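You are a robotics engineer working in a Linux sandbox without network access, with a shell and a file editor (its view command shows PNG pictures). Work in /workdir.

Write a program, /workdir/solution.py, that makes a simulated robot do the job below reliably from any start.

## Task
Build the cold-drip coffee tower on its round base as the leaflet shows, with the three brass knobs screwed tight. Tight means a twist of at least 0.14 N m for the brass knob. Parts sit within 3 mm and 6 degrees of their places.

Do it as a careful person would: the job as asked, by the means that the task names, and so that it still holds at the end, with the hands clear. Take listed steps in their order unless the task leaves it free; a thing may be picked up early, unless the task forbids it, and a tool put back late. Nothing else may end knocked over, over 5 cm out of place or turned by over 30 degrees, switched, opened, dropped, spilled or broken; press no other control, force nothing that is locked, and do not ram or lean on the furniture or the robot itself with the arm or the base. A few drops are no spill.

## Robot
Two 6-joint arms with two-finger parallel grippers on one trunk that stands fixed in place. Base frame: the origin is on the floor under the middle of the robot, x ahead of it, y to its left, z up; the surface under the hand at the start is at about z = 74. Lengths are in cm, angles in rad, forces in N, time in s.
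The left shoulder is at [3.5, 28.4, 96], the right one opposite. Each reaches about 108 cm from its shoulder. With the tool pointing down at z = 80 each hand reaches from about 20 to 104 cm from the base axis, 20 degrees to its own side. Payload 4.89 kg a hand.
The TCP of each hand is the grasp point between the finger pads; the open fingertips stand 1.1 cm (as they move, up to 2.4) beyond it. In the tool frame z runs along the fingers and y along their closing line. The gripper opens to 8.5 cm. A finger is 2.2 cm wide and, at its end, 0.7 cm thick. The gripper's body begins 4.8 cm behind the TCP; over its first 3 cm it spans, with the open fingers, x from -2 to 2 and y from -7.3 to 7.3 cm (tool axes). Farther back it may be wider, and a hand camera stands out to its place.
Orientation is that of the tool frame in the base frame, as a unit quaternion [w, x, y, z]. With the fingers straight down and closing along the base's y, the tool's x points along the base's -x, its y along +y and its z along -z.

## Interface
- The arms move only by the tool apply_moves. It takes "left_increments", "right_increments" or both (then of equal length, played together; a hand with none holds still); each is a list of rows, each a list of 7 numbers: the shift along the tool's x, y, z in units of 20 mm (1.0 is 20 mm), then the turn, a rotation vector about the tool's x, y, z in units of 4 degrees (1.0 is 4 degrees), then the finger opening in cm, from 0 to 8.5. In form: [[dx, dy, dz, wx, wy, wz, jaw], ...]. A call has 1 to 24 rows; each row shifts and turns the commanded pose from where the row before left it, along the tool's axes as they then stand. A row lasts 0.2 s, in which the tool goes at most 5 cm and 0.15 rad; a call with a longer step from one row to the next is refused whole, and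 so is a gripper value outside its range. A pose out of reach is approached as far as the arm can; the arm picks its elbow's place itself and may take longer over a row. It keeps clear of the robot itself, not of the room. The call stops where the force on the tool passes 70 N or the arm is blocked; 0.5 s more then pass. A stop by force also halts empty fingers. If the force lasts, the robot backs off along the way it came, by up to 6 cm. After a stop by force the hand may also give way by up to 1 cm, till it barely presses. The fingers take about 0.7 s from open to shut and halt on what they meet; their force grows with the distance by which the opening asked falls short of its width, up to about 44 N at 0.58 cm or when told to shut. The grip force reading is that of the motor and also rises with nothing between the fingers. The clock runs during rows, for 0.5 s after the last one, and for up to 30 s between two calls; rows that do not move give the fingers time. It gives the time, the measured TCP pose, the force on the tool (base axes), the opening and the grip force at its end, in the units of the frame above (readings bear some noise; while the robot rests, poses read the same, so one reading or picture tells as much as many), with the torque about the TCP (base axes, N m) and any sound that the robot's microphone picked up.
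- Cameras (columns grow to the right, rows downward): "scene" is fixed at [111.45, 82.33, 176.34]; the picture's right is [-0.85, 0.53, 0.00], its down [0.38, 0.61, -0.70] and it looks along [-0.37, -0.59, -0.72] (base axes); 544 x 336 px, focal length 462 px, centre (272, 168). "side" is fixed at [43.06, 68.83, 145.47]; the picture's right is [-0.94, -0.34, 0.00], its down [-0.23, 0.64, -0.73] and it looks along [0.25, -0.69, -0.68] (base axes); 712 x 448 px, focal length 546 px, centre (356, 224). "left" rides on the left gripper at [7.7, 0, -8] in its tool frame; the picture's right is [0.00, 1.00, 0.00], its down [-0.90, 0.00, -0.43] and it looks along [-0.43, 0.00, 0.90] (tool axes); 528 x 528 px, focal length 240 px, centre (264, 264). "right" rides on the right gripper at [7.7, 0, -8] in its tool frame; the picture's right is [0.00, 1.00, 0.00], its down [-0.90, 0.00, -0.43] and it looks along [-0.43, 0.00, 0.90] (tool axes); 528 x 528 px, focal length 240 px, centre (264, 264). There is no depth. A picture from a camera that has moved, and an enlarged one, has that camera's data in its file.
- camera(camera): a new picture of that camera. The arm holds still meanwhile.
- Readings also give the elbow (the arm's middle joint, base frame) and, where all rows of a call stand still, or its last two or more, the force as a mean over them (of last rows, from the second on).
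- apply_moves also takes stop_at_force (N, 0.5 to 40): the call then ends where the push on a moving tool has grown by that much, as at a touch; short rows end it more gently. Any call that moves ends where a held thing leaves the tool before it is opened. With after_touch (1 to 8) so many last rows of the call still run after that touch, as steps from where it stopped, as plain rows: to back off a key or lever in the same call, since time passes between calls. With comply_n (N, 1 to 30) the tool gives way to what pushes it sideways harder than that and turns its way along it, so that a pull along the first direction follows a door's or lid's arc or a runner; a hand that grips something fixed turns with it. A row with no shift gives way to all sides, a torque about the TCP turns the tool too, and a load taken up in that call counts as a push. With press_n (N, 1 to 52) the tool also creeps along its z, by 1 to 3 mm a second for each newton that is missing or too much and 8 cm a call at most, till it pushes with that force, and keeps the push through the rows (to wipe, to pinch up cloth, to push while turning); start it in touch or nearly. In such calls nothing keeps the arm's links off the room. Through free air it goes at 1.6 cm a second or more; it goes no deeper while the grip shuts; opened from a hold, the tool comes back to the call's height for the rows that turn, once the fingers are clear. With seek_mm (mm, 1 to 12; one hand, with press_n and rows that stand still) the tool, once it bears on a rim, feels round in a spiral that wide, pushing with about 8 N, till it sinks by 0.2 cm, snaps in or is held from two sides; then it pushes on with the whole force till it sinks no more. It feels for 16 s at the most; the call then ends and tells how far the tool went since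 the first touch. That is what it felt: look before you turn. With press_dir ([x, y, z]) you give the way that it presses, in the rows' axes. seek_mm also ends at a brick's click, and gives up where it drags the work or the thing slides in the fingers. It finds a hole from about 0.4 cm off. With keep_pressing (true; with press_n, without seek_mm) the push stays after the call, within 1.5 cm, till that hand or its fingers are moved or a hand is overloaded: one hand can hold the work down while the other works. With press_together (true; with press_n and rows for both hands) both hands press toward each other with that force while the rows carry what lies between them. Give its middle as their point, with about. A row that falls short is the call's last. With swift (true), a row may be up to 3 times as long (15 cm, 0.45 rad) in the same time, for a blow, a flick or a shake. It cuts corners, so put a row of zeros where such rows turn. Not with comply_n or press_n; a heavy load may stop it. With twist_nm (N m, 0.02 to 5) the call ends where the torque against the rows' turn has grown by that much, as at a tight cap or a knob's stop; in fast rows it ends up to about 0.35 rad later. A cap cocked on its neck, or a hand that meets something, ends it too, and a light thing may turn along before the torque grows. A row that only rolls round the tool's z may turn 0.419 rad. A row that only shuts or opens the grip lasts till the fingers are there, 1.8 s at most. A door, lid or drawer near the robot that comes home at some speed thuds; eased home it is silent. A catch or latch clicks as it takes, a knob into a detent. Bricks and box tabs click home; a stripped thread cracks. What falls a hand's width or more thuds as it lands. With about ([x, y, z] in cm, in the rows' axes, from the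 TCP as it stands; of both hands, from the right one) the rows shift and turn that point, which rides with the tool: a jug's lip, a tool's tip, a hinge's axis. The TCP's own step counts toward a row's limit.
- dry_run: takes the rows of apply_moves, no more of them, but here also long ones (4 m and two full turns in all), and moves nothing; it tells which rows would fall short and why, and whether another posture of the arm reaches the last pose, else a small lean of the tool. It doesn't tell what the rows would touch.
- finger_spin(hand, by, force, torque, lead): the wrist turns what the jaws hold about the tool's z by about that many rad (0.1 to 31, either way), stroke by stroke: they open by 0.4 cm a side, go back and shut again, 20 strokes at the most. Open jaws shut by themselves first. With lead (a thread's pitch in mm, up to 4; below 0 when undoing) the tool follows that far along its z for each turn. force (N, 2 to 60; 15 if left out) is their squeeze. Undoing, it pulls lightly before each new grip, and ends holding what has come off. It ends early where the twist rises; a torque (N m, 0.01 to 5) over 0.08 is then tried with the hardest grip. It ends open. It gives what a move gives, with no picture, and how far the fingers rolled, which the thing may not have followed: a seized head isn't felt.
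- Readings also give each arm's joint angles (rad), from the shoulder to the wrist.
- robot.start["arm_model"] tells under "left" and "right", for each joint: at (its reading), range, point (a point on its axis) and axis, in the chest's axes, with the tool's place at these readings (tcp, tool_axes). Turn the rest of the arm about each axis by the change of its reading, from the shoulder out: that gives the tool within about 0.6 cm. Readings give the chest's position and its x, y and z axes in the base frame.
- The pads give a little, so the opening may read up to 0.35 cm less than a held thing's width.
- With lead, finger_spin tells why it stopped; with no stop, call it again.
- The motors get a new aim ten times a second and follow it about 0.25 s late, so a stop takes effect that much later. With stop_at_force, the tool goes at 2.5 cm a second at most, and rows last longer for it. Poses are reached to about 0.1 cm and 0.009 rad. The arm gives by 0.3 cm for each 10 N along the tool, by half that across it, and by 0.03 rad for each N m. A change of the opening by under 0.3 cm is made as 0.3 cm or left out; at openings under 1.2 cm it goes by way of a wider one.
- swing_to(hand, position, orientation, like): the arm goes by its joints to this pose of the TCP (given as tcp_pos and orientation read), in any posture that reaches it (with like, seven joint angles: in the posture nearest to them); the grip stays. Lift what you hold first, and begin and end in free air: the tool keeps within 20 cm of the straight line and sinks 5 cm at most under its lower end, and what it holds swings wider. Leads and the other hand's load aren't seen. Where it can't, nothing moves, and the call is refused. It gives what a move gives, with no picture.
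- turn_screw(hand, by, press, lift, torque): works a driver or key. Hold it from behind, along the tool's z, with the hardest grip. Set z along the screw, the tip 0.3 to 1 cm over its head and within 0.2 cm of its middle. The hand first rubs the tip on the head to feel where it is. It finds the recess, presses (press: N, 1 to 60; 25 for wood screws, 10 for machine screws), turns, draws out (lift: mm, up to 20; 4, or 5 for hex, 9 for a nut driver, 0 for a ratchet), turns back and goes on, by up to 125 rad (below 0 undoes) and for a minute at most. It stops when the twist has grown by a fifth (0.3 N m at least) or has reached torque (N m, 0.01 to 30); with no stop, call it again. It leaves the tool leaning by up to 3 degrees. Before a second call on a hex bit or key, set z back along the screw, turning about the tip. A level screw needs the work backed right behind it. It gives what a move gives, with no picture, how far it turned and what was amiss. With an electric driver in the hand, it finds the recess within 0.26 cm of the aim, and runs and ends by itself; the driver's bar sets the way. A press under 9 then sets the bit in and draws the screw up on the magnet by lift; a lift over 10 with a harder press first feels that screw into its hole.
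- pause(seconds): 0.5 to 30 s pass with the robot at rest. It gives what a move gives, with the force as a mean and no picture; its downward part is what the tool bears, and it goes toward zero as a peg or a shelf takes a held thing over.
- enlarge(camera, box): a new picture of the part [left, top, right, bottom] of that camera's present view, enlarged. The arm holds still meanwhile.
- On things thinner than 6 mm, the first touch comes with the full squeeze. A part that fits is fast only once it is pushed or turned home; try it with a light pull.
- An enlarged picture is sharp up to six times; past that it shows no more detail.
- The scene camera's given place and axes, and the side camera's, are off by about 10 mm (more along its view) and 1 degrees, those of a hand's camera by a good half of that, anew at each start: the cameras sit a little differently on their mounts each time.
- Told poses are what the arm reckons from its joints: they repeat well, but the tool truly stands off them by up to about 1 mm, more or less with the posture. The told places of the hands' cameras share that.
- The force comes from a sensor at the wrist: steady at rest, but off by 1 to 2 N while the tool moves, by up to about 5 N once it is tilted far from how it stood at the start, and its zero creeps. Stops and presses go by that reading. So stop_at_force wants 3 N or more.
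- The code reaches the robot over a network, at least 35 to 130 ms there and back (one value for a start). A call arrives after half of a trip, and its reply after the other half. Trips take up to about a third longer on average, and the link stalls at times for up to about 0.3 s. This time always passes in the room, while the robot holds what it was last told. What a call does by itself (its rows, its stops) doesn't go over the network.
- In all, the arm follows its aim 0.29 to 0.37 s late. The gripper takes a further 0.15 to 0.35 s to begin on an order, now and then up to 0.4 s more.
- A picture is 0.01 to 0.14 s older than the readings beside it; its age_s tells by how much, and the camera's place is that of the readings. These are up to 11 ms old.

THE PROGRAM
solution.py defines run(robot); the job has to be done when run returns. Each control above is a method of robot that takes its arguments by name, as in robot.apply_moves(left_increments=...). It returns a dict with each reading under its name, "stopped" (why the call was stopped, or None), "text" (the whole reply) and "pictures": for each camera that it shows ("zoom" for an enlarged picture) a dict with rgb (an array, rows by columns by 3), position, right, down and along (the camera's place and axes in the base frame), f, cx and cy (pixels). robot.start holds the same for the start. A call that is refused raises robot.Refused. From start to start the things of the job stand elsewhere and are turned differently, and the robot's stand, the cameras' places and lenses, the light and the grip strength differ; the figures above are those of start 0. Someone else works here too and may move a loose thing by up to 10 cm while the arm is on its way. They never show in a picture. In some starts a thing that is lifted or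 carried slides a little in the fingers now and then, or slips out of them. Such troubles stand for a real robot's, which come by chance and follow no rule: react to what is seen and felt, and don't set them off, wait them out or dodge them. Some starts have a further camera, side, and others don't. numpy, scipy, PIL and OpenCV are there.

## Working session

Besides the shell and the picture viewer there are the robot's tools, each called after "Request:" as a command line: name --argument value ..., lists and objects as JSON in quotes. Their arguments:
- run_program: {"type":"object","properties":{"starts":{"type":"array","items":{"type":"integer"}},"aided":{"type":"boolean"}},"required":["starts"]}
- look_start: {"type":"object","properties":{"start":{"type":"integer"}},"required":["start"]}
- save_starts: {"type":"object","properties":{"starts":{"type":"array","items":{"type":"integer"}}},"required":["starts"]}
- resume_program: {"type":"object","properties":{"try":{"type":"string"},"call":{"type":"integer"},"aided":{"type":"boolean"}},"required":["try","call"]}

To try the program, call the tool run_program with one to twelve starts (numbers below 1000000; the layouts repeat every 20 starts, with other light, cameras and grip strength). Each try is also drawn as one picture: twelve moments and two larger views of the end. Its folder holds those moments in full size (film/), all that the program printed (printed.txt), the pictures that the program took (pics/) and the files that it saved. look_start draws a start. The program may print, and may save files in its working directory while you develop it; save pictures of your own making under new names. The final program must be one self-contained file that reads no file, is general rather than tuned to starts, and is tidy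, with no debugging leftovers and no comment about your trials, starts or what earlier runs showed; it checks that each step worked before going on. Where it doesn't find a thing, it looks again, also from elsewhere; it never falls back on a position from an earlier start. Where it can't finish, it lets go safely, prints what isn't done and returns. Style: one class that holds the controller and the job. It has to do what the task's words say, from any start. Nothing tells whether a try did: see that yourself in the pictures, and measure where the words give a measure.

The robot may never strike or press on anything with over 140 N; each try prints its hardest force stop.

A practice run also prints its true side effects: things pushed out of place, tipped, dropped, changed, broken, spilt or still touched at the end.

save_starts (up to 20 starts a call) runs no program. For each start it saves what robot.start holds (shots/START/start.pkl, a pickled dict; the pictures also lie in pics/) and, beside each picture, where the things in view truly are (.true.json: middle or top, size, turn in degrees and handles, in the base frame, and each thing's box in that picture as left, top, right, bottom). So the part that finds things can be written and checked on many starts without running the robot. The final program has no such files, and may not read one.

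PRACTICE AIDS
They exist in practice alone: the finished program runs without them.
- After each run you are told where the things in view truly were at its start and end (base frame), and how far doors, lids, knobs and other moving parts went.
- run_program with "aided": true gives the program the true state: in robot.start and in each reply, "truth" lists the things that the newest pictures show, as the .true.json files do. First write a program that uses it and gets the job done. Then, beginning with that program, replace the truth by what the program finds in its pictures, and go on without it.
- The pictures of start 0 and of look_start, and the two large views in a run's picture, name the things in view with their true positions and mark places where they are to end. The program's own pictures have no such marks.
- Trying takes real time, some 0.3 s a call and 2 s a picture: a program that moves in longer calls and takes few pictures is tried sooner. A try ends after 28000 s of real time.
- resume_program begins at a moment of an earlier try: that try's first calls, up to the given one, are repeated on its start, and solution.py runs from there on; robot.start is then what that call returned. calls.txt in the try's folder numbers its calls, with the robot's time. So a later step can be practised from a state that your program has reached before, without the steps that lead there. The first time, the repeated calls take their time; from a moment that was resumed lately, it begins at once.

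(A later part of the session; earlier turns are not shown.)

```bash
cd /workdir && cat src/30_vision.py
```

```text
# ---------------------------------------------------------------- seeing

CAMERA_PLACE = np.array([7.7, 0.0, -8.0])   # in the tool's frame
CAMERA_PITCH = 0.445                        # between its line of sight and the tool's z
CAMERA = pose_of(CAMERA_PLACE, turn(-Y * CAMERA_PITCH) @ turn(Z * np.pi / 2))
PICTURE_SIZE, FOCAL_LENGTH = 528, 240
ARM_TO_ARM = (0.15,) * 3 + (0.005,) * 3     # how far the two arms' reckonings may disagree
COLOUR_WEIGHTS = (1.0, 1.4, 1.4)
FAINT = 0.08                                # the step in a picture that counts as half an edge


def colour_planes(rgb):
    """Brightness, redness and yellowness, on log scales so that shade leaves the last two alone."""
    r, g, b = np.moveaxis(np.log(cv2.GaussianBlur(rgb.astype(np.float32), (0, 0), 0.8) + 12), -1, 0)
    return np.dstack([(r + g + b) / 3, r - g, g - b])


def project(view, points):
    local = carry(inverse(view.pose), points)
    return view.middle + view.f * local[..., :2] / np.maximum(local[..., 2:], 1e-3)


def sample(view, points, image=None):
    """The colours at which a view shows points, and which of them lie in the picture."""
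    pixels = (project(view, points) - 0.5).astype(np.float32)
    colours = cv2.remap(view.image if image is None else image, pixels.reshape(len(pixels), -1, 2), None,
                        cv2.INTER_LINEAR, borderMode=cv2.BORDER_REPLICATE)
    return colours.reshape(*pixels.shape[:-1], -1), ((pixels > 1) & (pixels < PICTURE_SIZE - 2)).all(-1)


def edge_field(colours):
    """The edges in a picture: their strength times the cosine and the sine of twice their direction."""
    dx, dy = (cv2.Sobel(colours, -1, *order, scale=0.25) * np.float32(COLOUR_WEIGHTS) for order in ((1, 0), (0, 1)))
    xx, yy, xy = (dx * dx).sum(2), (dy * dy).sum(2), (dx * dy).sum(2)
    return np.dstack([xx - yy, 2 * xy]) / (xx + yy + np.float32(FAINT ** 2))[..., None]


def behind_fingers(view, points):
    """Which points the camera's own gripper hides."""
    to_tool = inverse(view.tool)
    eye, local = carry(to_tool, view.pose[:3, 3]), carry(to_tool, points)
    hidden = np.zeros(local.shape[:-1], bool)
    for x in (2.0, 1.2, 0.4, -0.4, -1.2):
        share = (eye[0] - x) / np.maximum(eye[0] - local[..., 0], 1e-6)
        y, z = (np.abs(eye[1] + share * (local[..., 1] - eye[1])), eye[2] + share * (local[..., 2] - eye[2]))
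        tip = tip_length(view.gap)
        pad = (x < 1.5) & (z < tip + 0.1) & (y > view.gap / 2 - 0.05) & (y < view.gap / 2 + 1.6)
        links = (z < tip - 3.2) & ((y > view.gap / 2 - 0.1 + 0.7 * np.minimum(z - tip + 4.5, 0)) | (z < -4.3))
        hidden |= (share < 1) & (pad | links)
    return hidden


def behind_other_arm(view, points):
    middles, radii = view.other_arm
    sights, middles = points - view.pose[:3, 3], middles[0] - view.pose[:3, 3]
    along = np.minimum(unit(sights) @ middles.T, norm(sights)[:, None])
    aside = norm(middles) ** 2 - 2 * along * (unit(sights) @ middles.T) + along ** 2
    return ((aside < (1.1 * radii + 0.25) ** 2) & (along > 0)).any(1)


def seen_edges(view, form, pose, screens=()):
    """The edge points of a part that a view shows, with their directions along and across the edge."""
    eye = view.pose[:3, 3]
    points, along = outline(form, carry(inverse(pose), eye))
    points, along = carry(pose, points), along @ pose[:3, :3].T
    across = np.cross(unit(points - eye), along)
    keep = (norm(across) > 0.2) & ~behind_fingers(view, points) & ~behind_other_arm(view, points)
    for screen in screens:
        if norm(screen.pose[:3, 3] - pose[:3, 3]) < 30:
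            lines = carry(inverse(screen.pose), sight_lines(points[keep], eye))
            within_glass = screen.form.glass & (norm(lines[:, 0, :2]) < screen.form.radius)
            keep[keep] = within_glass | (depth_in(screen.form, lines).max(1) < 0.03)
    return points[keep], along[keep], unit(across[keep])


def find_edges(view, points, along, across, reach):
    """For each model point, the offset of the best edge across it within reach, and its strength (0 to 1)."""
    pixel = norm(points - view.pose[:3, 3]).mean() / view.f
    reach = max(reach, 1.5 * pixel)
    step = max(0.6 * pixel, reach / 16)
    count = int(np.ceil(reach / step))
    offsets = np.arange(-count - 3, count + 4) * step
    line = points[:, None] + offsets[:, None] * across[:, None]
    colours, inside = zip(*(sample(view, line + s * along[:, None]) for s in (-0.07, 0.0, 0.07)))
    profile = np.mean(colours, 0) * COLOUR_WEIGHTS
    steps = norm(profile[:, 4:] - profile[:, :-4])
    before, here, after = steps[:, :-2], steps[:, 1:-1], steps[:, 2:]
    strength = here ** 2 / (here ** 2 + FAINT ** 2) * ((here >= before) & (here > after))
    merit = np.sqrt(here) * strength * np.exp(-2 * (offsets[3:-3] / reach) ** 2)
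    best = (np.arange(len(points)), merit.argmax(1))
    fine = 0.5 * (after - before)[best] / np.maximum((2 * here - before - after)[best], 1e-6)
    return offsets[3:-3][best[1]] + step * np.clip(fine, -0.5, 0.5), strength[best] * inside[1].all(1), inside[1].all(1)


def edge_equations(view, form, pose, reach, screens=()):
    """One view's evidence on a part's pose: edge points, directions across, offsets and weights."""
    points, along, across = seen_edges(view, form, pose, screens)
    if len(points):
        offset, strength, inside = find_edges(view, points, along, across, reach)
        return points[inside], across[inside], offset[inside], strength[inside]
    return points, across, np.zeros(0), np.zeros(0)


def robust_step(rows, offsets, weights, scale, prior, drift):
    """Least squares that discounts outliers; drift is how far the unknowns have left their priors."""
    step = np.zeros(rows.shape[1])
    stiffness = 1 / np.square(prior)
    for width in (2.0, 1.2, 0.8, 0.8):
        w = weights / (1 + ((offsets - rows @ step) / (width * scale)) ** 2) ** 2 / (9 * scale ** 2)
        step = np.linalg.solve((rows.T * w) @ rows + np.diag(stiffness), (rows.T * w) @ offsets - stiffness * drift)
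    return step


def nudged(pose, step, frame):
    """A pose after a shift and a turn, both given in the axes and about the origin of a frame."""
    pose = frame @ pose_of(step[:3], turn(step[3:6])) @ inverse(frame) @ pose
    return pose_of(pose[:3, 3], turn(turn_vector(pose)))


def motion_rows(points, across, frame):
    """How far edge points move across their edges for a small shift and turn in a frame."""
    return np.hstack([across @ frame[:3, :3], np.cross(points - frame[:3, 3], across) @ frame[:3, :3]])


def fit(views, form, pose, prior, reaches=(0.6, 0.4, 0.25, 0.15, 0.1, 0.1), frame=None, screens=()):
    """Fits a part's pose to the edges in views; returns it with the share of its edges that were found.

    prior holds how far it may be off in shift and turn, along the axes of frame.
    """
    drift, quality = np.zeros(6), 0.0
    for reach in reaches if views else ():
        about = pose_of(carry(pose, form.height / 2 * Z)) if frame is None else frame
        found = [edge_equations(view, form, pose, reach, screens) for view in views]
        points, across, offsets, weights = (np.concatenate(column) for column in zip(*found))
        if len(points) < 12:
            return pose, 0.0
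        rows = motion_rows(points, across, about)
        step = robust_step(rows, offsets, weights, 0.4 * reach, np.asarray(prior), drift)
        pose, drift = nudged(pose, step, about), drift + step
        quality = np.mean(weights * (np.abs(offsets - rows @ step) < 0.07))
    return pose, quality


def best_fit(fits):
    return max(fits, key=lambda result: result[1])


def fit_shelf(views, form, pose, screens):
    """Fits a shelf, again and again from poses turned a little each way, as its edges are easily mixed up."""
    fits = [fit(views, form, pose, PROPPED, screens=screens)]
    for _ in range(5):
        pose, quality = best_fit(fits)
        if quality < 0.88:
            fits += [fit(views, form, pose @ pose_of(axes=turn(nudge)), PROPPED, screens=screens)
                     for nudge in ball_round(0, 0.08)]
    return pose, quality


def fit_jointly(own, side, unknowns, screens, reaches=(0.4, 0.3, 0.2, 0.15, 0.1)):
    """Fits parts to two views at once, and with them how far the side view's arm is off from the other.

    Each unknown is a part, a prior and the frame of that prior. The parts' poses and trusts are updated.
    """
    parts, priors, frames = zip(*unknowns)
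    priors, frames = np.concatenate([*priors, ARM_TO_ARM]), [*frames, pose_of(own.tool[:3, 3])]
    drift = np.zeros(len(priors))
    for reach in reaches:
        found = []
        for (index, part), view in product(enumerate(parts), (own, side)):
            points, across, offsets, weights = edge_equations(view, part.form, part.pose, reach, without(screens, part))
            rows = np.zeros((len(points), len(frames), 6))
            rows[:, index] = motion_rows(points, across, frames[index])
            rows[:, -1] = -motion_rows(points, across, frames[-1]) * (view is side)
            found.append((rows.reshape(-1, len(priors)), offsets, weights, np.full(len(points), index)))
        rows, offsets, weights, owners = (np.concatenate(column) for column in zip(*found))
        step = robust_step(rows, offsets, weights, 0.4 * reach, priors, drift)
        for thing, frame, nudge in zip([*parts, side], frames, step.reshape(-1, 6)):
            thing.pose = nudged(thing.pose, nudge, frame)
        drift += step
    matched = weights * (np.abs(offsets - rows @ step) < 0.07)
    for index, part in enumerate(parts):
        part.trust = matched[owners == index].sum() / max(np.sum(owners == index), 12)


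def slid_poses(views, part, pads, screens, count):
    """The poses to which a part has most likely slid and swung between the pads of a gripper."""
    slides = np.array([(x, 0, z) for x, z in product(np.arange(-1.5, 1.51, 0.1), repeat=2)]) @ pads[:3, :3].T
    swings = np.arange(-0.4, 0.4, 0.12 / max(part.form.height, 2 * part.form.radius))
    moves = [pads @ pose_of(axes=turn(Y * swing)) @ inverse(pads) for swing in swings]
    scores = np.zeros((len(moves), len(slides)))
    for view in views:
        points, along, _ = seen_edges(view, part.form, part.pose, screens)
        points, along = points[::len(points) // 120 + 1], along[::len(points) // 120 + 1]
        field = cv2.GaussianBlur(edge_field(view.image), (0, 0), 0.05 * view.f / norm((pads - view.pose)[:3, 3]))
        for score, move in zip(scores, moves if len(points) else ()):
            swung = carry(move, points)
            run = project(view, swung + 0.01 * along @ move[:3, :3].T) - project(view, swung)
            angles = 2 * np.arctan2(run[:, 0], -run[:, 1])
            edges, inside = sample(view, swung + slides[:, None], field)
            score += np.mean(inside * (edges[..., 0] * np.cos(angles) + edges[..., 1] * np.sin(angles)), 1)
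    poses, probe = [], part.form.edges[::len(part.form.edges) // 12, :3]
    for index in np.argsort(-scores, axis=None)[:3000]:
        pose = shifted(moves[index // len(slides)] @ part.pose, slides[index % len(slides)])
        if len(poses) < count and all(norm(carry(pose, probe) - carry(other, probe)).max() > 0.45 for other in poses):
            poses.append(pose)
    return poses


# ---------------------------------------------------------------- finding

TABLE = 74.0
CELL = 0.25
ON_TABLE = (1, 1, 1e-3, 1e-4, 1e-4, 1e-4)       # priors for fit
TURNED_ON_TABLE = (1, 1, 1e-3, 1e-4, 1e-4, 0.2)
PROPPED = (1, 1, 1, 0.15, 0.15, 0.2)


def table_tint(views):
    """The colour of the table top in a camera's views: that of most of their tan pixels."""
    pixels = np.vstack([view.image[::4, ::4].reshape(-1, 3) for view in views])
    return np.median(pixels[(pixels[:, 2] > 0.22) & (pixels[:, 1] < 0.45)], 0)


def level_grid(middle, half_sizes):
    xs, ys = (np.arange(m - h, m + h, CELL) for m, h in zip(middle, half_sizes))
    return np.dstack(np.broadcast_arrays(xs[:, None], ys[None], 0.0))


def plan_view(view, grid, z):
    """A view redrawn on a level plane, less the table's colour, and where it shows that plane."""
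    colours, inside = sample(view, grid + z * Z)
    inside[inside] = ~behind_fingers(view, grid[inside] + z * Z)
    return colours - view.table.astype(np.float32), inside.astype(np.float32)


def ring_kernel(inner, outer):
    size = int(outer / CELL) + 2
    a, b = np.mgrid[-size:size + 1, -size:size + 1] * CELL
    r = np.hypot(a, b)
    kernel = np.clip((outer - r) / CELL + 0.5, 0, 1) * np.clip((r - inner) / CELL + 0.5 + (inner <= 0), 0, 1)
    return (kernel / kernel.sum()).astype(np.float32), np.arctan2(a, b)


def ring_mean(image, inner, outer):
    return cv2.filter2D(image, -1, ring_kernel(inner, outer)[0], borderType=cv2.BORDER_CONSTANT)


def roundness(colours, inside, radius, slack):
    """How well the edges of a plan view follow a circle about each of its cells."""
    kernel, angle = ring_kernel(radius - slack, radius + slack)
    return sum(cv2.filter2D(field * inside, -1, (kernel * wave).astype(np.float32), borderType=cv2.BORDER_CONSTANT)
               for field, wave in zip(cv2.split(edge_field(colours)), (np.cos(2 * angle), np.sin(2 * angle))))


def face_of(form):
    """The ring (inner radius, outer radius, z) on which a standing part shows its own colour."""
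    if form.glass:
        return 1.0, 0.8 * form.rounds[0][0], form.height / 2
    if form.dome:
        return 0.0, 0.8 * form.radius, form.height - form.dome
    return max([bore[0] + 0.1 for bore in form.bores], default=0.0), form.radius - 0.15, form.height


def likeness(form, colour):
    """How much a colour, taken relative to the table's, is that of a part (0 to 1)."""
    size = norm(form.tint[1:])
    along = colour[..., 1:] @ form.tint[1:] / size
    aside = colour[..., 1:] @ np.array([-form.tint[2], form.tint[1]]) / size
    miss = ((colour[..., 0] - form.tint[0]) / 0.6) ** 2 + ((along - size) / (0.03 + 0.45 * size)) ** 2
    return np.exp(-0.5 * (miss + (aside / (0.05 + 0.25 * size)) ** 2))


def peaks(score, grid, count, apart):
    score, places = score.copy(), []
    for _ in range(count):
        cell = np.unravel_index(score.argmax(), score.shape)
        if score[cell] <= 0.02:
            break
        places.append(grid[cell])
        score[norm(grid - grid[cell]) < apart] = 0
    return places


def likely_places(views, form, grid, foot, count):
    """Where a round part may stand with its foot at a height, the likeliest place first."""
    inner, outer, face_z = face_of(form)
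    radius, _, rim_z = max(form.rounds, key=lambda piece: piece[2])
    total, seen = 0.0, 0.0
    for view in views:
        colours, inside = plan_view(view, grid, foot + rim_z)
        if inside.any():
            edge = roundness(colours, inside, radius, 0.12 + 0.03 * radius)
            share = ring_mean(inside, 0, radius + 0.3)
            if face_z != rim_z:
                colours, inside = plan_view(view, grid, foot + face_z)
            tint = ring_mean(colours * inside[..., None], inner, outer)
            tint /= ring_mean(inside, inner, outer)[..., None] + 1e-3
            total = total + share ** 2 * np.maximum(edge, 0) * (0.15 + likeness(form, tint))
            seen = seen + share ** 3
    return peaks(total / (seen + 0.4), grid, count, min(form.radius, 3.0)) if np.ndim(total) else []


def showing(views, form, pose):
    """The views that show most of a part."""
    points = carry(pose, form.edges[::7, :3])
    return [v for v in views if np.mean(sample(v, points[None])[1] & ~behind_fingers(v, points)) > 0.7]


def colour_match(views, form, pose):
    inner, outer, z = face_of(form)
    points = carry(pose, np.linspace(inner, outer, 6)[1:-1, None, None] * radial(socket_angles(24)) + z * Z)
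    matches = []
    for view in views:
        colours, inside = sample(view, points)
        inside &= ~behind_fingers(view, points)
        if inside.any():
            matches.append(likeness(form, np.median(colours[inside], 0) - view.table))
    return np.mean(matches) if matches else 0.0


def socket_yaw(views, form, pose):
    """The yaw at which the sockets of the base or a shelf fall on dark spots, and how dark the palest is."""
    angles = socket_angles(180)
    radii = SOCKET_RADIUS + np.linspace(-0.35, 0.35, 5)
    points = carry(pose, radii[:, None, None] * radial(angles) + form.height * Z)
    dark = []
    for view in views:
        colours, inside = sample(view, points)
        bright = colours[..., 0].mean(0)
        around = np.minimum(np.roll(bright, 6), np.roll(bright, -6))
        dark.append(np.where(inside.all(0), around - bright, np.nan))
    dark = np.nansum(dark, 0) / np.maximum(np.isfinite(dark).sum(0), 1)
    dark = np.mean([np.roll(dark, k) for k in (-1, 0, 1)], 0).reshape(form.sockets, -1)
    best = np.minimum(dark, 0.5).mean(0).argmax()
    return angles[best], np.sort(dark[:, best])[form.sockets // 3]


def examine(views, name, pose):
    """Fits a part to where it roughly lies on the table; returns its pose and the trust in that (0 to 1)."""
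    form = SHAPES[name]
    views = showing(views, form, pose)
    if not views:
        return pose, 0.0
    if not form.sockets:
        pose, quality = fit(views, form, pose, ON_TABLE, (0.4, 0.25, 0.15, 0.1))
        return pose, quality * np.sqrt(colour_match(views, form, pose))
    plain = shape(form.rounds, bores=form.bores)
    prior = (1, 1, 0.6, 1e-3, 1e-3, 0.2) if name == "base" else PROPPED
    leans = [0 * Z] if name == "base" else [0 * Z, *(0.15 * radial(socket_angles(3)))]
    guesses = [pose @ pose_of(3 * norm(lean) * Z, turn(lean)) for lean in leans]
    pose, quality = best_fit(fit(views, plain, guess, prior, (1, 0.8, 0.6, 0.4, 0.3)) for guess in guesses)
    for _ in range(2):
        pose = pose @ upright(0 * Z, socket_yaw(views, form, pose)[0])
        pose, quality = fit(views, form, pose, prior, (0.6, 0.4, 0.25, 0.15, 0.1))
    six_holes = socket_yaw(views, SHAPES["middle shelf"], pose @ upright((form.height - 1.38) * Z))[1] > 0.15
    return pose, quality * (1.0 if six_holes == (form.sockets == 6) else 0.4)


def sightings_of(views, name, grid, table, count):
    """The places in a grid where a round part may be, as (trust, pose), the best first."""
    foot = table + (1.2 if "shelf" in name else 0.0)
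    found = [examine(views, name, upright(place + foot * Z))[::-1]
             for place in likely_places(views, SHAPES[name], grid, foot, count)]
    return sorted(found, key=lambda sighting: -sighting[0])


def fit_mount(views, rough):
    """Finds how a hand's camera sits on its mount from views all round the base, whose pose is roughly known.

    Returns the mount, the base's pose and the share of its edges that they explain.
    """
    form, mount, drift, sighted = SHAPES["base"], np.eye(4), np.zeros(12), []
    base = upright([*rough[:2, 3], TABLE], yaw_of(rough))
    for view in views:
        for trust, pose in sightings_of([view], "base", level_grid(rough[:2, 3], (13, 13)), rough[2, 3], 1):
            if trust > 0.55:
                pose = upright(pose[:3, 3], yaw_of(base) + wrap(yaw_of(pose) - yaw_of(base), 2 * np.pi / 3))
                sighted.append((view, inverse(view.pose) @ pose))
    if len(sighted) < 4:
        return mount, base, 0.0
    prior = np.array([2, 2, 0.08, 1e-3, 1e-3, 0.2] + [0.7] * 3 + [0.015] * 3)
    for stage, reach in enumerate((1.5, 0.6, 0.3, 0.2, 0.15, 0.1, 0.1, 0.1)):
        rows, offsets, weights = [], [], []
        for view, sighting in sighted:
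            view.pose = view.told @ mount
            pose = view.pose @ sighting if stage < 3 else base
            points, across, offset, weight = edge_equations(view, form, pose, 0.1 if stage < 3 else reach)
            axes, arm = view.pose[:3, :3], points - view.pose[:3, 3]
            rows.append(np.hstack([across, np.cross(points - base[:3, 3], across),
                                   -across @ axes, -np.cross(arm, across) @ axes]))
            offsets.append(offset + np.sum(across * (points - carry(base @ inverse(pose), points)), 1))
            weights.append(weight)
        rows, offsets, weights = np.vstack(rows), np.concatenate(offsets), np.concatenate(weights)
        step = robust_step(rows, offsets, weights, 0.4 * reach, prior, drift)
        base, mount = nudged(base, step, pose_of(base[:3, 3])), mount @ pose_of(step[6:9], turn(step[9:]))
        drift += step
    return mount, base, np.mean(weights * (np.abs(offsets - rows @ step) < 0.07))


def rack_pose(views, grid):
    """Where the rack stands, but for a half turn: where all views show wood at each of its six posts."""
    hull, seen = 1.0, 0
    for view in views:
        plans = [plan_view(view, grid, TABLE + z) for z in (4.5, 7.5, 10.5)]
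        wood = np.min([np.clip(c[..., 1] / 0.2, 0, 1) * np.clip(-c[..., 0] / 0.2, 0, 1) for c, _ in plans], 0)
        inside = np.min([inside for _, inside in plans], 0)
        hull, seen = np.minimum(hull, np.where(inside > 0, ring_mean(wood, 0, 0.8), 1)), seen + inside
    hull = np.sqrt(np.maximum(hull * (seen >= 2), 0)).astype(np.float32)
    posts = [place for name, place in RACK if "post" in name]
    gaps = [(u, v, 0) for u in (-3, 3) for v in (-3, 0, 3)]
    best = (0.0, np.eye(4))
    for yaw in np.linspace(0, np.pi, 45, False):
        kernel = np.zeros((61, 61), np.float32)
        for places, weight in ((posts, 1), (gaps, -1)):
            kernel[tuple(np.round(carry(upright(0 * Z, yaw), places)[:, :2].T / CELL).astype(int) + 30)] = weight
        score = cv2.filter2D(hull, -1, kernel, borderType=cv2.BORDER_CONSTANT)
        if score.max() > best[0]:
            best = (score.max(), upright(grid[np.unravel_index(score.argmax(), score.shape)] + TABLE * Z, yaw))
    return best[1]


def rack_parts(views, grid):
    """The rack, and the posts and the stem in it, the right way round."""
    rough, choices = rack_pose(views, grid), []
    for rack in (rough, rough @ upright(0 * Z, np.pi)):
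        for reaches in ((0.9, 0.6, 0.35, 0.2), (0.5, 0.3, 0.2)):
            blocks = [part_at("rack", rack @ pose_of(u * X)) for u in (-3.75, 6.6)]
            posts = [part_at(name, rack @ pose_of(place)) for name, place in RACK[:6]]
            for post in posts:
                others = [other for other in blocks + posts if other is not post]
                post.pose, post.trust = fit(showing(views, post.form, post.pose), post.form, post.pose,
                                            TURNED_ON_TABLE, reaches, screens=others)
            rack = through([place for _, place in RACK[:6]], [post.pose[:3, 3] for post in posts],
                           [post.trust ** 3 + 1e-6 for post in posts])
        parts = [part_at(name, rack @ pose_of(place), np.mean([post.trust for post in posts])) for name, place in RACK]
        choices.append((parts[0].trust, blocks, parts))
    return max(choices, key=lambda choice: choice[0])[1:]


def clutter_map(views, grid):
    """Which cells of a grid are anything but bare table."""
    odd, seen = 0.0, 0.0
    for view in views:
        colours, inside = plan_view(view, grid, TABLE)
        fine, coarse = (cv2.GaussianBlur(colours[..., 0], (0, 0), width) for width in (1.0, 3.0))
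        odd = odd + inside * ((norm(colours[..., 1:]) > 0.16) | (np.abs(fine - coarse) > 0.09) | (coarse < -0.8))
        seen = seen + inside
    return (odd >= 0.6 * seen).astype(np.float32)
```

```bash
cd /workdir && cat src/35_strays.py src/40_hand.py
```

```text
# ---------------------------------------------------------------- finding what has fallen

FREE = (0.6, 0.6, 0.6, 0.15, 0.15, 0.15)        # a prior for fit


def on_plan(view, points, grid, z):
    """The columns and rows at which points show in a plan view."""
    eye = view.pose[:3, 3]
    hits = eye + (points - eye) * ((eye[2] - z) / np.maximum(eye[2] - points[..., 2], 1.0))[..., None]
    return ((hits - grid[0, 0])[..., 1::-1] / CELL).astype(np.float32)


def fill_outline(image, cells, value):
    return cv2.fillConvexPoly(image, cv2.convexHull(np.round(cells).astype(np.int32)), value)


def leads(views, form, grid, clutter, things, count):
    """Places on the table, away from known things and clutter, that have a part's colour or its round outline."""
    z, total, seen = TABLE + min(form.radius, form.height / 2), 0.0, 0.0
    for view in views:
        colours, inside = plan_view(view, grid, z)
        for thing in things:
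            if thing.form.tint.any():
                fill_outline(inside, on_plan(view, body_of(thing), grid, z), 0.0)
        inside = cv2.erode(inside, np.ones((5, 5), np.uint8))
        total, seen = total + inside * likeness(form, colours), seen + inside
    tinted = ring_mean((1 - 0.8 * clutter) * total / (seen + 0.5), 0, max(form.height / 3, form.radius))
    circles = likely_places(views, form, grid, TABLE, 20) if form.radius > 1.5 or form.dome else ()
    rounded = [place for place in circles
               if all(norm((place - middle_of(thing))[:2]) > min(spread_of(thing), 3) for thing in things)]
    places = []
    for place in chain(*zip_longest(peaks(tinted, grid, count, max(form.height / 2, form.radius) + 2), rounded)):
        if place is not None and all(norm(place - other) > 3 for other in places):
            places.append(place)
    return [place + TABLE * Z for place in places[:count]]


def attitudes(name):
    """Axes in which a part may lie, so close together that one of them is near enough for a fit."""
    form = SHAPES[name]
    step = min(1.4 / max(form.height, form.radius), 0.3)
    quarter = int(np.pi / 2 / step) + 1
    leans = np.linspace(0, np.pi, 2 * quarter + 1)[:quarter + 1 if name in EITHER_WAY_UP else None]
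    return [turn(Z * yaw) @ turn(Y * lean) for lean in ((0, np.pi / 2) if form.dome else leans)
            for yaw in socket_angles(int(2 * np.pi * np.sin(lean) / step) + (5 if form.squares else 1))]


def match_map(view, planes, form, pose, grid, z):
    """How well a part's outline and colour suit a plan view, with the part's middle on each of its cells."""
    points, along = outline(form, carry(inverse(pose), view.pose[:3, 3]))
    cells = on_plan(view, carry(pose, points), grid, z)
    angles = 2 * bearing((on_plan(view, carry(pose, points + 0.1 * along), grid, z) - cells).T)
    cells -= on_plan(view, carry(pose, form.height / 2 * Z), grid, z)
    size = int(np.abs(cells).max()) + 2
    kernels = np.zeros((3, 2 * size + 1, 2 * size + 1), np.float32)
    for kernel, wave in zip(kernels, (np.cos(angles), np.sin(angles))):
        np.add.at(kernel, tuple(np.round(cells + size).astype(int).T[::-1]), -wave / len(points))
    kernels[2] /= fill_outline(kernels[2], cells + size, 1.0).sum()
    cosine, sine, colour = (cv2.filter2D(plane, -1, kernel, borderType=cv2.BORDER_CONSTANT)
                            for plane, kernel in zip(planes, kernels))
    return np.maximum(cosine + sine, 0) * (0.4 + colour)


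def likely_poses(views, name, place):
    """Poses in which a part may lie near a place or a little above it, the likeliest first."""
    form, z, found, plans = SHAPES[name], place[2] + 1.5, [], []
    span = 4.0 + max(form.height, form.radius) / 8
    middles, grid = (level_grid(place[:2], (span + rim,) * 2) for rim in (0, max(form.height / 2, form.radius) + 3))
    for view in views:
        colours, inside = plan_view(view, grid, z)
        edges = cv2.GaussianBlur(edge_field(colours) * inside[..., None], (0, 0), 0.6)
        plans.append([*cv2.split(edges), (likeness(form, colours) * inside).astype(np.float32)])
    for axes in attitudes(name):
        pose = resting(form, axes, place)
        middle = carry(pose, form.height / 2 * Z)
        spots = np.vstack([middles + (middle[2] + lift) * Z for lift in np.arange(0, 3.6, 0.5)])
        score = sum(cv2.remap(match_map(view, planes, form, pose, grid, z), on_plan(view, spots, grid, z), None,
                              cv2.INTER_LINEAR) for view, planes in zip(views, plans))
        found.append((score.max(), shifted(pose, spots.reshape(-1, 3)[score.argmax()] - middle)))
    return [pose for _, pose in sorted(found, key=lambda match: -match[0])]


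def overlaps(part, things):
    """Whether a part would be inside the table or one of things."""
    body = body_of(part)
    return body[:, 2].min() < TABLE - 0.5 or any(
        depth_in(thing.form, carry(inverse(thing.pose), body)).max() > min(0.5, 0.5 * thing.form.radius)
        or part.form.glass and thing.form.glass and norm(middle_of(part) - middle_of(thing)) < 4 for thing in things)


def tint_share(views, part):
    """How much a part, in any pose, shows its own colour (0 to 1)."""
    points = middle_of(part) + 0.7 * (body_of(part) - middle_of(part))
    return np.mean([likeness(part.form, np.median(sample(view, points[None])[0][0], 0) - view.table) for view in views])


def open_share(views, part, things):
    """How much of a part's outline is not hidden from views (0 to 1)."""
    shown, whole = (sum(len(seen_edges(view, part.form, part.pose, screens)[0]) for view in views)
                    for screens in (things, ()))
    return shown / max(whole, 1)


def settled(views, part, things):
    """A part that is near the table made to lie on it, squarely if the views agree."""
    axes, place = part.pose[:3, :3], np.append(middle_of(part)[:2], TABLE)
    if body_of(part)[:, 2].min() > TABLE + 0.4:
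        return part
    up = max((*axes.T, *-axes.T), key=lambda axis: axis[2])
    askew, square = (part_at(part.name, *fit(views, part.form, resting(part.form, lie, place), TURNED_ON_TABLE,
                                             (0.3, 0.2, 0.15, 0.1), screens=things))
                     for lie in (axes, turn(np.arccos(min(up[2], 1)) * unit(np.cross(up, Z))) @ axes))
    return square if square.trust > 0.93 * askew.trust else askew


def refined(views, name, pose, things):
    """A part fitted to views from a rough pose; with no trust if it would be inside something."""
    form = SHAPES[name]
    pose = fit(views, form, pose, FREE, (0.6, 0.45, 0.3), screens=things)[0]
    if form.sockets:
        pose = pose @ upright(0 * Z, socket_yaw(views, form, pose)[0])
    part = settled(views, part_at(name, *fit(views, form, pose, FREE, (0.3, 0.2, 0.15, 0.1), screens=things)), things)
    part.trust *= np.sqrt(0.4 + 0.6 * tint_share(views, part)) * min(open_share(views, part, things) / 0.6, 1)
    part.trust *= not overlaps(part, things)
    return part


def support_over(views, part, rival, things):
    """How well views show those edges of a part that it would not have in a rival pose."""
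    found = []
    for view in views:
        points, _, _, weights = edge_equations(view, part.form, part.pose, 0.12, things)
        apart = cdist(points, seen_edges(view, rival.form, rival.pose, things)[0]).min(1, initial=1.0)
        found.extend(weights[apart > 0.25])
    return sum(found) / (len(found) + 5)


def stray_near(views, name, place, things):
    """The best fit of a part, in any pose, near a place."""
    tried, fits = [], [part_at(name, pose_of(place), 0.0)]
    for pose in likely_poses(views, name, place)[:300]:
        ends = carry(pose, [-2 * Z, (SHAPES[name].height + 2) * Z])
        if len(tried) < 10 and all(norm(ends - other).max() > 1.5 for other in tried):
            if not overlaps(part_at(name, pose), things):
                tried.append(ends)
                fits.append(refined(views, name, pose, things))
    best = surest(fits)
    rival = refined(views, name, end_for_end(best), things)
    lead = support_over(views, rival, best, things) - support_over(views, best, rival, things)
    if rival.trust > 0.8 * best.trust and lead > 0:
        best = rival
    if name in EITHER_WAY_UP and best.pose[2, 2] < 0:
        best.pose = end_for_end(best)
    return best


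# ---------------------------------------------------------------- the arms

DOWN = np.diag([-1.0, 1.0, -1.0])   # the tool's axes with the fingers down and the camera toward the robot
SIDE = {"left": 1, "right": -1}
ARM_FOOT = {hand: np.array([6.0, 42.0 * SIDE[hand], 96.0]) for hand in HANDS}
UPPER_ARM, FOREARM, WRIST_OFFSET, WRIST_LINK, HAND_LENGTH = 42.5, 39.2, 13.3, 10.0, 24.2
WIDE_OPEN = 8.5


def tip_length(gap):
    """How far the fingertips stand beyond the TCP at an opening."""
    return np.sqrt(5.75 ** 2 - (gap / 2 - 0.55) ** 2) - 3.3


def tool_axes(yaw, tilt):
    """The tool turned about the vertical, with its fingers tilted forward about their closing line."""
    return turn(Z * yaw) @ turn(-Y * tilt) @ DOWN


def heading(hand, place):
    return bearing(place - ARM_FOOT[hand])


def steering(hand, pose):
    """A tool pose as place, lean and yaw, with the yaw counted so that the wrist never passes its stop."""
    axes, ahead = pose[:3, :3] @ DOWN, heading(hand, pose[:3, 3])
    yaw = ahead + wrap(2 * np.arctan2(*Rotation.from_matrix(axes).as_quat()[2:]) - ahead)
    return np.array([*pose[:3, 3], *turn_vector(turn(-Z * yaw) @ axes)[:2], yaw])


def between(hand, start, end, step, eased=False):
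    """The poses on the straight way from start to end, at most a step apart."""
    first, change = steering(hand, start), steering(hand, end) - steering(hand, start)
    steps = max(norm(change[:3]) / step, (norm(change[3:5]) + abs(change[5])) / 0.14, 1e-3)
    shares = np.linspace(0, 1, int(np.ceil(steps * (1.5 if eased else 1.0))) + 1)
    if eased:
        shares = shares ** 2 * (3 - 2 * shares)
    return [pose_of(v[:3], turn(Z * v[5]) @ turn([v[3], v[4], 0]) @ DOWN) for v in first + shares[:, None] * change]


def detours(hand, ends):
    """Stops for a way between two poses: ever higher over them, then ever more aside and leaning as well."""
    lowest, chance = min(end[2, 3] for end in ends), np.random.default_rng(0)
    for stray, level in product(np.linspace(0, 1, 12), lowest + np.arange(0, 45, 3)):
        stops = []
        for end in ends:
            outward, (pull, aside, lean) = radial(heading(hand, end[:3, 3])), stray * chance.random(3)
            across = np.cross(outward, Z)
            shift = max(level - end[2, 3], 0) * Z - 12 * pull * outward + 24 * (aside - stray / 2) * across
            stops += [pose_of(end[:3, 3] + shift, turn(0.5 * lean * across) @ end[:3, :3])] if shift.any() else []
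        yield stops


def low_ways(hand, start, middle):
    """Stops for a level way from a pose to the hand's own side of a tower with this middle, ever higher and wider."""
    spoke = (start[:3, 3] - middle) * (1, SIDE[hand], 0)
    first = wrap(bearing(spoke) - np.pi / 2) + np.pi / 2
    for rise, last, distance in product((0, 3, 6, 10), (min(first, 1.6), min(first, 2.1)), (18, 22, 26)):
        bend = middle + max(distance, (distance + norm(spoke)) / 2) * radial(SIDE[hand] * (first + last) / 2)
        side = middle + distance * radial(SIDE[hand] * last)
        places = [start[:3, 3]] * (rise > 0) + [bend] * int(first - last > 0.9) + [side]
        yield [pose_of([*place[:2], start[2, 3] + rise], start[:3, :3]) for place in places]


def rows_through(poses, jaw):
    steps = [inverse(before) @ after for before, after in zip(poses, poses[1:])]
    return [[*(step[:3, 3] / 2).tolist(), *(np.degrees(turn_vector(step)) / 4).tolist(), jaw] for step in steps]


def arm_joints(hand, poses):
    """The joints from the wrist to the elbow for each tool pose, and the reach that the arm has to spare."""
    offset = SIDE[hand] * WRIST_OFFSET
    wrist = poses[:, :3, 3] - HAND_LENGTH * poses[:, :3, 2] - ARM_FOOT[hand]
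    across = radial(bearing(wrist.T) + np.arcsin(np.clip(offset / norm(wrist[:, :2]), -1, 1)) + np.pi / 2)
    link = wrist - WRIST_LINK * unit(np.cross(poses[:, :3, 2], across))
    end = link + offset * across
    span = norm(end)[:, None]
    along = (UPPER_ARM ** 2 - FOREARM ** 2 + span ** 2) / (2 * span)
    elbow = along * unit(end) + np.sqrt(np.maximum(UPPER_ARM ** 2 - along ** 2, 0)) * np.cross(unit(end), across)
    return ARM_FOOT[hand] + np.stack([wrist, link, end, elbow], 1), UPPER_ARM + FOREARM - span[:, 0]


def spare_reach(hand, poses):
    return arm_joints(hand, np.reshape(poses, (-1, 4, 4)))[1]


def hand_balls(gap):
    """Balls (x, y, z, radius) that fill the gripper and its camera, in the tool's frame."""
    tip, knuckle = tip_length(gap), 4.3 + gap / WIDE_OPEN
    half = [(x, gap / 2 + 0.65, tip - z, 0.65) for x in (-0.45, 0.45) for z in (0.65, 1.6, 2.6, 3.6)]
    half += [(x, gap / 2 + 0.35, tip - 0.3, 0.3) for x in (-0.8, 0.8)]
    half += [(0, gap / 2 + 1.4, tip - 5.0, 1.6), (0, knuckle, -6.3, 2.0), (0, knuckle, -8.5, 2.0), (0, 1.5, -6.9, 2.1)]
    middle = [(8.15, 0, -9.4, 2.5), (4.8, 0, -11, 2.0), (-4.1, 0, -9.7, 2.2)]
    middle += [(0, 0, -z, 4.2) for z in (11, 15, 19.5, 24, 27)]
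    return np.vstack([half, np.multiply(half, (1, -1, 1, 1)), middle])


def arm_balls(hand, poses, gap, load=()):
    """The middles (poses x balls x 3) and radii of balls that fill an arm; load holds points in the tool's frame."""
    poses = np.reshape(poses, (-1, 4, 4))
    balls = np.vstack([hand_balls(gap), *([*point, 0.2] for point in load)])
    middles = [balls[:, :3] @ poses[:, :3, :3].transpose(0, 2, 1) + poses[:, None, :3, 3]]
    joints = arm_joints(hand, poses)[0]
    for index, shares in enumerate(((0.5, 1.0, 1.3), (0.4, 0.8, 1.15), np.linspace(0.1, 1, 8))):
        middles.append(joints[:, index, None] + np.array(shares)[:, None] * np.diff(joints, axis=1)[:, index, None])
    middles = np.hstack(middles)
    return middles, np.append(balls[:, 3], np.full(middles.shape[1] - len(balls), 4.8))


def clearance(middles, radii, things, other_arm):
    """For each pose of an arm, the least gap between its balls and things, the table or the other arm."""
    gaps = np.where(radii > 1, middles[..., 2] - TABLE, np.inf)
    for thing in things:
        near = norm(middles - thing.pose[:3, 3]) < thing.form.radius + thing.form.height + 10
        gaps[near] = np.minimum(gaps[near], -depth_in(thing.form, carry(inverse(thing.pose), middles[near])))
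    large = other_arm[1] > 1
    apart = cdist(middles.reshape(-1, 3), other_arm[0][0, large]) - other_arm[1][large] - 3.0
    return (np.minimum(gaps, apart.min(1).reshape(gaps.shape)) - radii).min(1)


# ---------------------------------------------------------------- the leaflet

def hold(width, floor, depth, side=0.0):
    """A grip from above: how wide the part is there, how low on it a fingertip may reach, how far the tips
    reach past the middle of the grip, and how far that middle lies from the part's axis."""
    return Record(width=width, floor=floor, depth=depth, side=side)


SHELF_HOLD = hold(5.87, 0.2, 0.6, side=5.01)    # one finger in the middle hole and one on the rim
HOLDS = {
    "coaster": hold(5.8, 0.42, 0.35), "carafe": hold(5.7, 4.6, 1.3), "funnel": hold(5.6, 0.95, 0.4),
    "long post": hold(2.0, 10.7, 1.5), "middle shelf": SHELF_HOLD, "brew cylinder": hold(4.55, 5.8, 1.3),
    "basket": hold(5.0, 4.8, 1.3), "shower disk": hold(5.0, 0.87, 0.36), "short post": hold(2.0, 8.0, 1.3),
    "top shelf": SHELF_HOLD, "knob": hold(2.06, 0.3, 0.5), "flask": hold(5.75, 7.3, 1.3),
    "valve stem": hold(1.2, 10.9, 1.1), "flask lid": hold(5.7, 0.92, 0.45),
}


def step_of(name, support, seat, catches, socket=None, home=0.25, guide=None, play=0.45):
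    """A part goes with its foot at the height seat over its support's. On its way down it can catch at the
    heights catches over that seat, first on its guide if it has one. It is in when it is below the height home
    and no further aside than play."""
    return Record(name=name, support=support, seat=seat, catches=catches, socket=socket, home=home, guide=guide,
                  play=play)


STEPS = [Record(number=number, **vars(step)) for number, step in enumerate([
    step_of("base", None, 0.0, []),
    step_of("coaster", "base", 2.0, [0.4]),
    step_of("carafe", "base", 3.2, [0.1], home=0.6, play=0.2),
    step_of("funnel", "carafe", 6.5, [0.8]),
    *(step_of("long post", "base", 1.3, [1.1], angle) for angle in socket_angles(3)),
    step_of("middle shelf", "long post", 13.6, [1.1]),
    step_of("brew cylinder", "middle shelf", -2.17, [3.55]),
    step_of("basket", "brew cylinder", 3.0, [5.5]),
    step_of("shower disk", "basket", 5.97, [0.75]),
    *(step_of("short post", "middle shelf", 0.3, [1.1], angle + np.pi / 3) for angle in socket_angles(3)),
    step_of("top shelf", "short post", 10.6, [2.5, 1.0]),
    *(step_of("knob", "top shelf", 1.4, [1.05], angle, home=0.85) for angle in socket_angles(3)),
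    step_of("flask", "top shelf", -0.75, [2.15]),
    step_of("valve stem", "flask", 0.4, [9.6, 3.5]),
    step_of("flask lid", "flask", 9.2, [4.4, 0.8], guide="valve stem"),
])]


def last_step_for(name):
    return [step for step in STEPS if step.name == name][-1]


def carry_height(step):
    """How far over its seat a part is brought in from the side."""
    return step.catches[0] + 2.0


def in_rack(name):
    return any(name == kind for kind, _ in RACK)


def named(things, *names):
    return [thing for thing in things if thing.name in names]


def symmetry(form):
    """How many ways round a part fits its place; 0 for any way."""
    return form.sockets or 4 * bool(form.squares)


def ways_round(form, pose):
    return [pose @ upright(0 * Z, angle) for angle in socket_angles(symmetry(form) or 18)]


def seat_on(tower, step):
    """The pose in which a step's part is to end; tower holds the parts that are in place, by step number."""
    supports = [tower[number].pose for number in sorted(tower) if tower[number].name == step.support]
    if len(supports) > 1:
        return through(SOCKET_RADIUS * radial(socket_angles(3)), [carry(pose, step.seat * Z) for pose in supports])
    if step.socket is None:
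        return supports[0] @ pose_of(step.seat * Z)
    return supports[0] @ upright(step.seat * Z + SOCKET_RADIUS * radial(step.socket), step.socket)


def built_up(tower, step):
    """A tower as it will stand when a step's turn comes."""
    tower = dict(tower)
    for earlier in STEPS[1:step.number]:
        tower.setdefault(earlier.number, part_at(earlier.name, seat_on(tower, earlier)))
    return tower


# ---------------------------------------------------------------- grips

TILTS = np.radians([0, 8, 16, -16, 24, 32, -32, 40])


def grip_pose(name, middle, tilt, depth):
    """The tool's pose in a part's frame when the fingertips reach a depth past a point of it."""
    return pose_of(middle, tool_axes(0, tilt)) @ pose_of((depth - tip_length(HOLDS[name].width)) * Z)


def grip_set(name, grips, costs, slack):
    """Grips repeated all round a part, what each costs, and the opening with which the fingers come to it."""
    spins = np.array([upright(0 * Z, spin) for spin in socket_angles(4 if SHAPES[name].squares else 18)])
    return Record(grips=(spins[:, None] @ np.array(grips)).reshape(-1, 4, 4), costs=np.tile(costs, len(spins)),
                  opening=min(HOLDS[name].width + slack, WIDE_OPEN))


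@cache
def top_grips(name):
    """The usual grips on the top of a part, one set for each tilt."""
    grip, sets = HOLDS[name], []
    for tilt in TILTS:
        z = grip.floor + grip.depth * np.cos(tilt) + 1.1 * np.sin(abs(tilt))
        grips = [grip_pose(name, side * Y + z * Z, tilt, grip.depth) for side in sorted({grip.side, -grip.side})]
        sets.append(grip_set(name, grips, [10 * abs(tilt)] * len(grips), 1.6 if grip.side else 2.2))
    return sets


@cache
def slant_grips(name):
    """Grips from any side and anywhere along a part, for one that has fallen; one set for each tilt."""
    form, width, sets = SHAPES[name], HOLDS[name].width, []
    bands = [piece[1:] for piece in (*form.rounds, *form.squares) if abs(2 * piece[0] - width) < 0.2]
    tip, balls = tip_length(width), hand_balls(width)
    for (low, high), tilt in product(bands, np.radians(np.arange(-150, 151, 7.5))):
        beyond, grips, costs = 0.7 if high - low < 3 else -1.0, [], []
        for z, depth in product(np.linspace(low - beyond, high + beyond, 7), np.arange(-0.5, 1.4, 0.2)):
            grip = grip_pose(name, z * Z, tilt, depth)
            band, body = (carry(inverse(grip), p) for p in (np.arange(low, high, 0.1)[:, None] * Z, form.body))
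            covered = np.clip(np.minimum(1.1 - np.abs(band[:, 0]), tip - band[:, 2]), 0, 0.5).sum() / 5
            in_palm = (np.abs(body[:, 0]) < 2.4) & (body[:, 2] < tip - 5.2)
            in_part = depth_in(form, carry(grip, balls[:, :3])) + balls[:, 3] >= 0.25
            if covered > 0.2 and not in_palm.any() and not in_part.any():
                grips.append(grip)
                costs.append(7 + 1.5 / min(covered, 1.5) + 0.1 * abs(z - (low + 3 * high) / 4))
        sets += [grip_set(name, grips, costs, 1.2)] if grips else []
    return sets


def hover_height(part, tools):
    """How far over tool poses that grip a part the fingertips are clear of it."""
    tips = tools[..., 2, 3] + tip_length(HOLDS[part.name].width) * tools[..., 2, 2] - 1.1 * np.abs(tools[..., 2, 0])
    return body_of(part)[:, 2].max() + 2.0 - tips


def drawn_back(poses, distance):
    """Tool poses moved as straight up as the fingers can slide along what is between them."""
    poses = np.array(poses)
    poses[..., :3, 3] += np.expand_dims(distance, -1) * unit(Z - poses[..., :3, 1] * poses[..., 2:3, 1])
    return poses


def grades(hand, poses, rise, gaps, things, other_arm, margin):
    """How good tool poses are, reached from rise above them; minus infinity where they will not do.

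    gaps holds the fingers' openings, shut and open. The first of things is the base: far from it, where walls
    and the leaflet may stand, the hand may hardly lean outward.
    """
    lean, roll = np.arccos(np.clip(-poses[:, 2, 2], -1, 1)), np.abs(poses[:, 2, 1])
    ahead = bearing((poses[:, :3, 3] - ARM_FOOT[hand]).T)
    yaw = np.arctan2(-poses[:, 1, 0] - poses[:, 0, 1], poses[:, 1, 1] - poses[:, 0, 0])
    twist = np.abs(wrap(yaw - ahead) + 0.3 * ahead)
    balls, handle = hand_balls(gaps[0]), -27 * poses[:, :3, 2]
    heights = poses[:, 2, :3] @ balls[:, :3].T + poses[:, 2, 3:] - balls[:, 3] - TABLE
    x, y, z = (poses[:, :3, 3] + handle - things[0].pose[:3, 3]).T
    outward = (x > 18) & (handle[:, 0] > 8) & (z < 32) | (np.abs(y) > 45) & (handle[:, 1] * np.sign(y) > 8)
    fine = (lean < 1.15) & (roll < 0.6) & (twist < 2.0) & (heights.min(1) > 0.12) & ~outward
    lowness = np.maximum(2.5 - heights[:, balls[:, 3] > 1.7].min(1), 0)
    grade = 12 - twist - 2 * roll - 4 * np.maximum(lean - 0.7, 0) - lowness
    if fine.any():
        ends = [drawn_back(poses, share * rise)[fine] for share in (0, 0.5, 1)]
        room = np.min([clearance(*arm_balls(hand, end, gaps[1]), things, other_arm) for end in ends], 0)
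        reach = np.min([spare_reach(hand, end) for end in ends], 0)
        grade[fine] += 1.5 * np.minimum(room, 1.8) + 0.4 * np.minimum(reach, 4)
        fine[fine] = (room >= margin) & (reach >= 1.0)
    return np.where(fine, grade, -np.inf)
```

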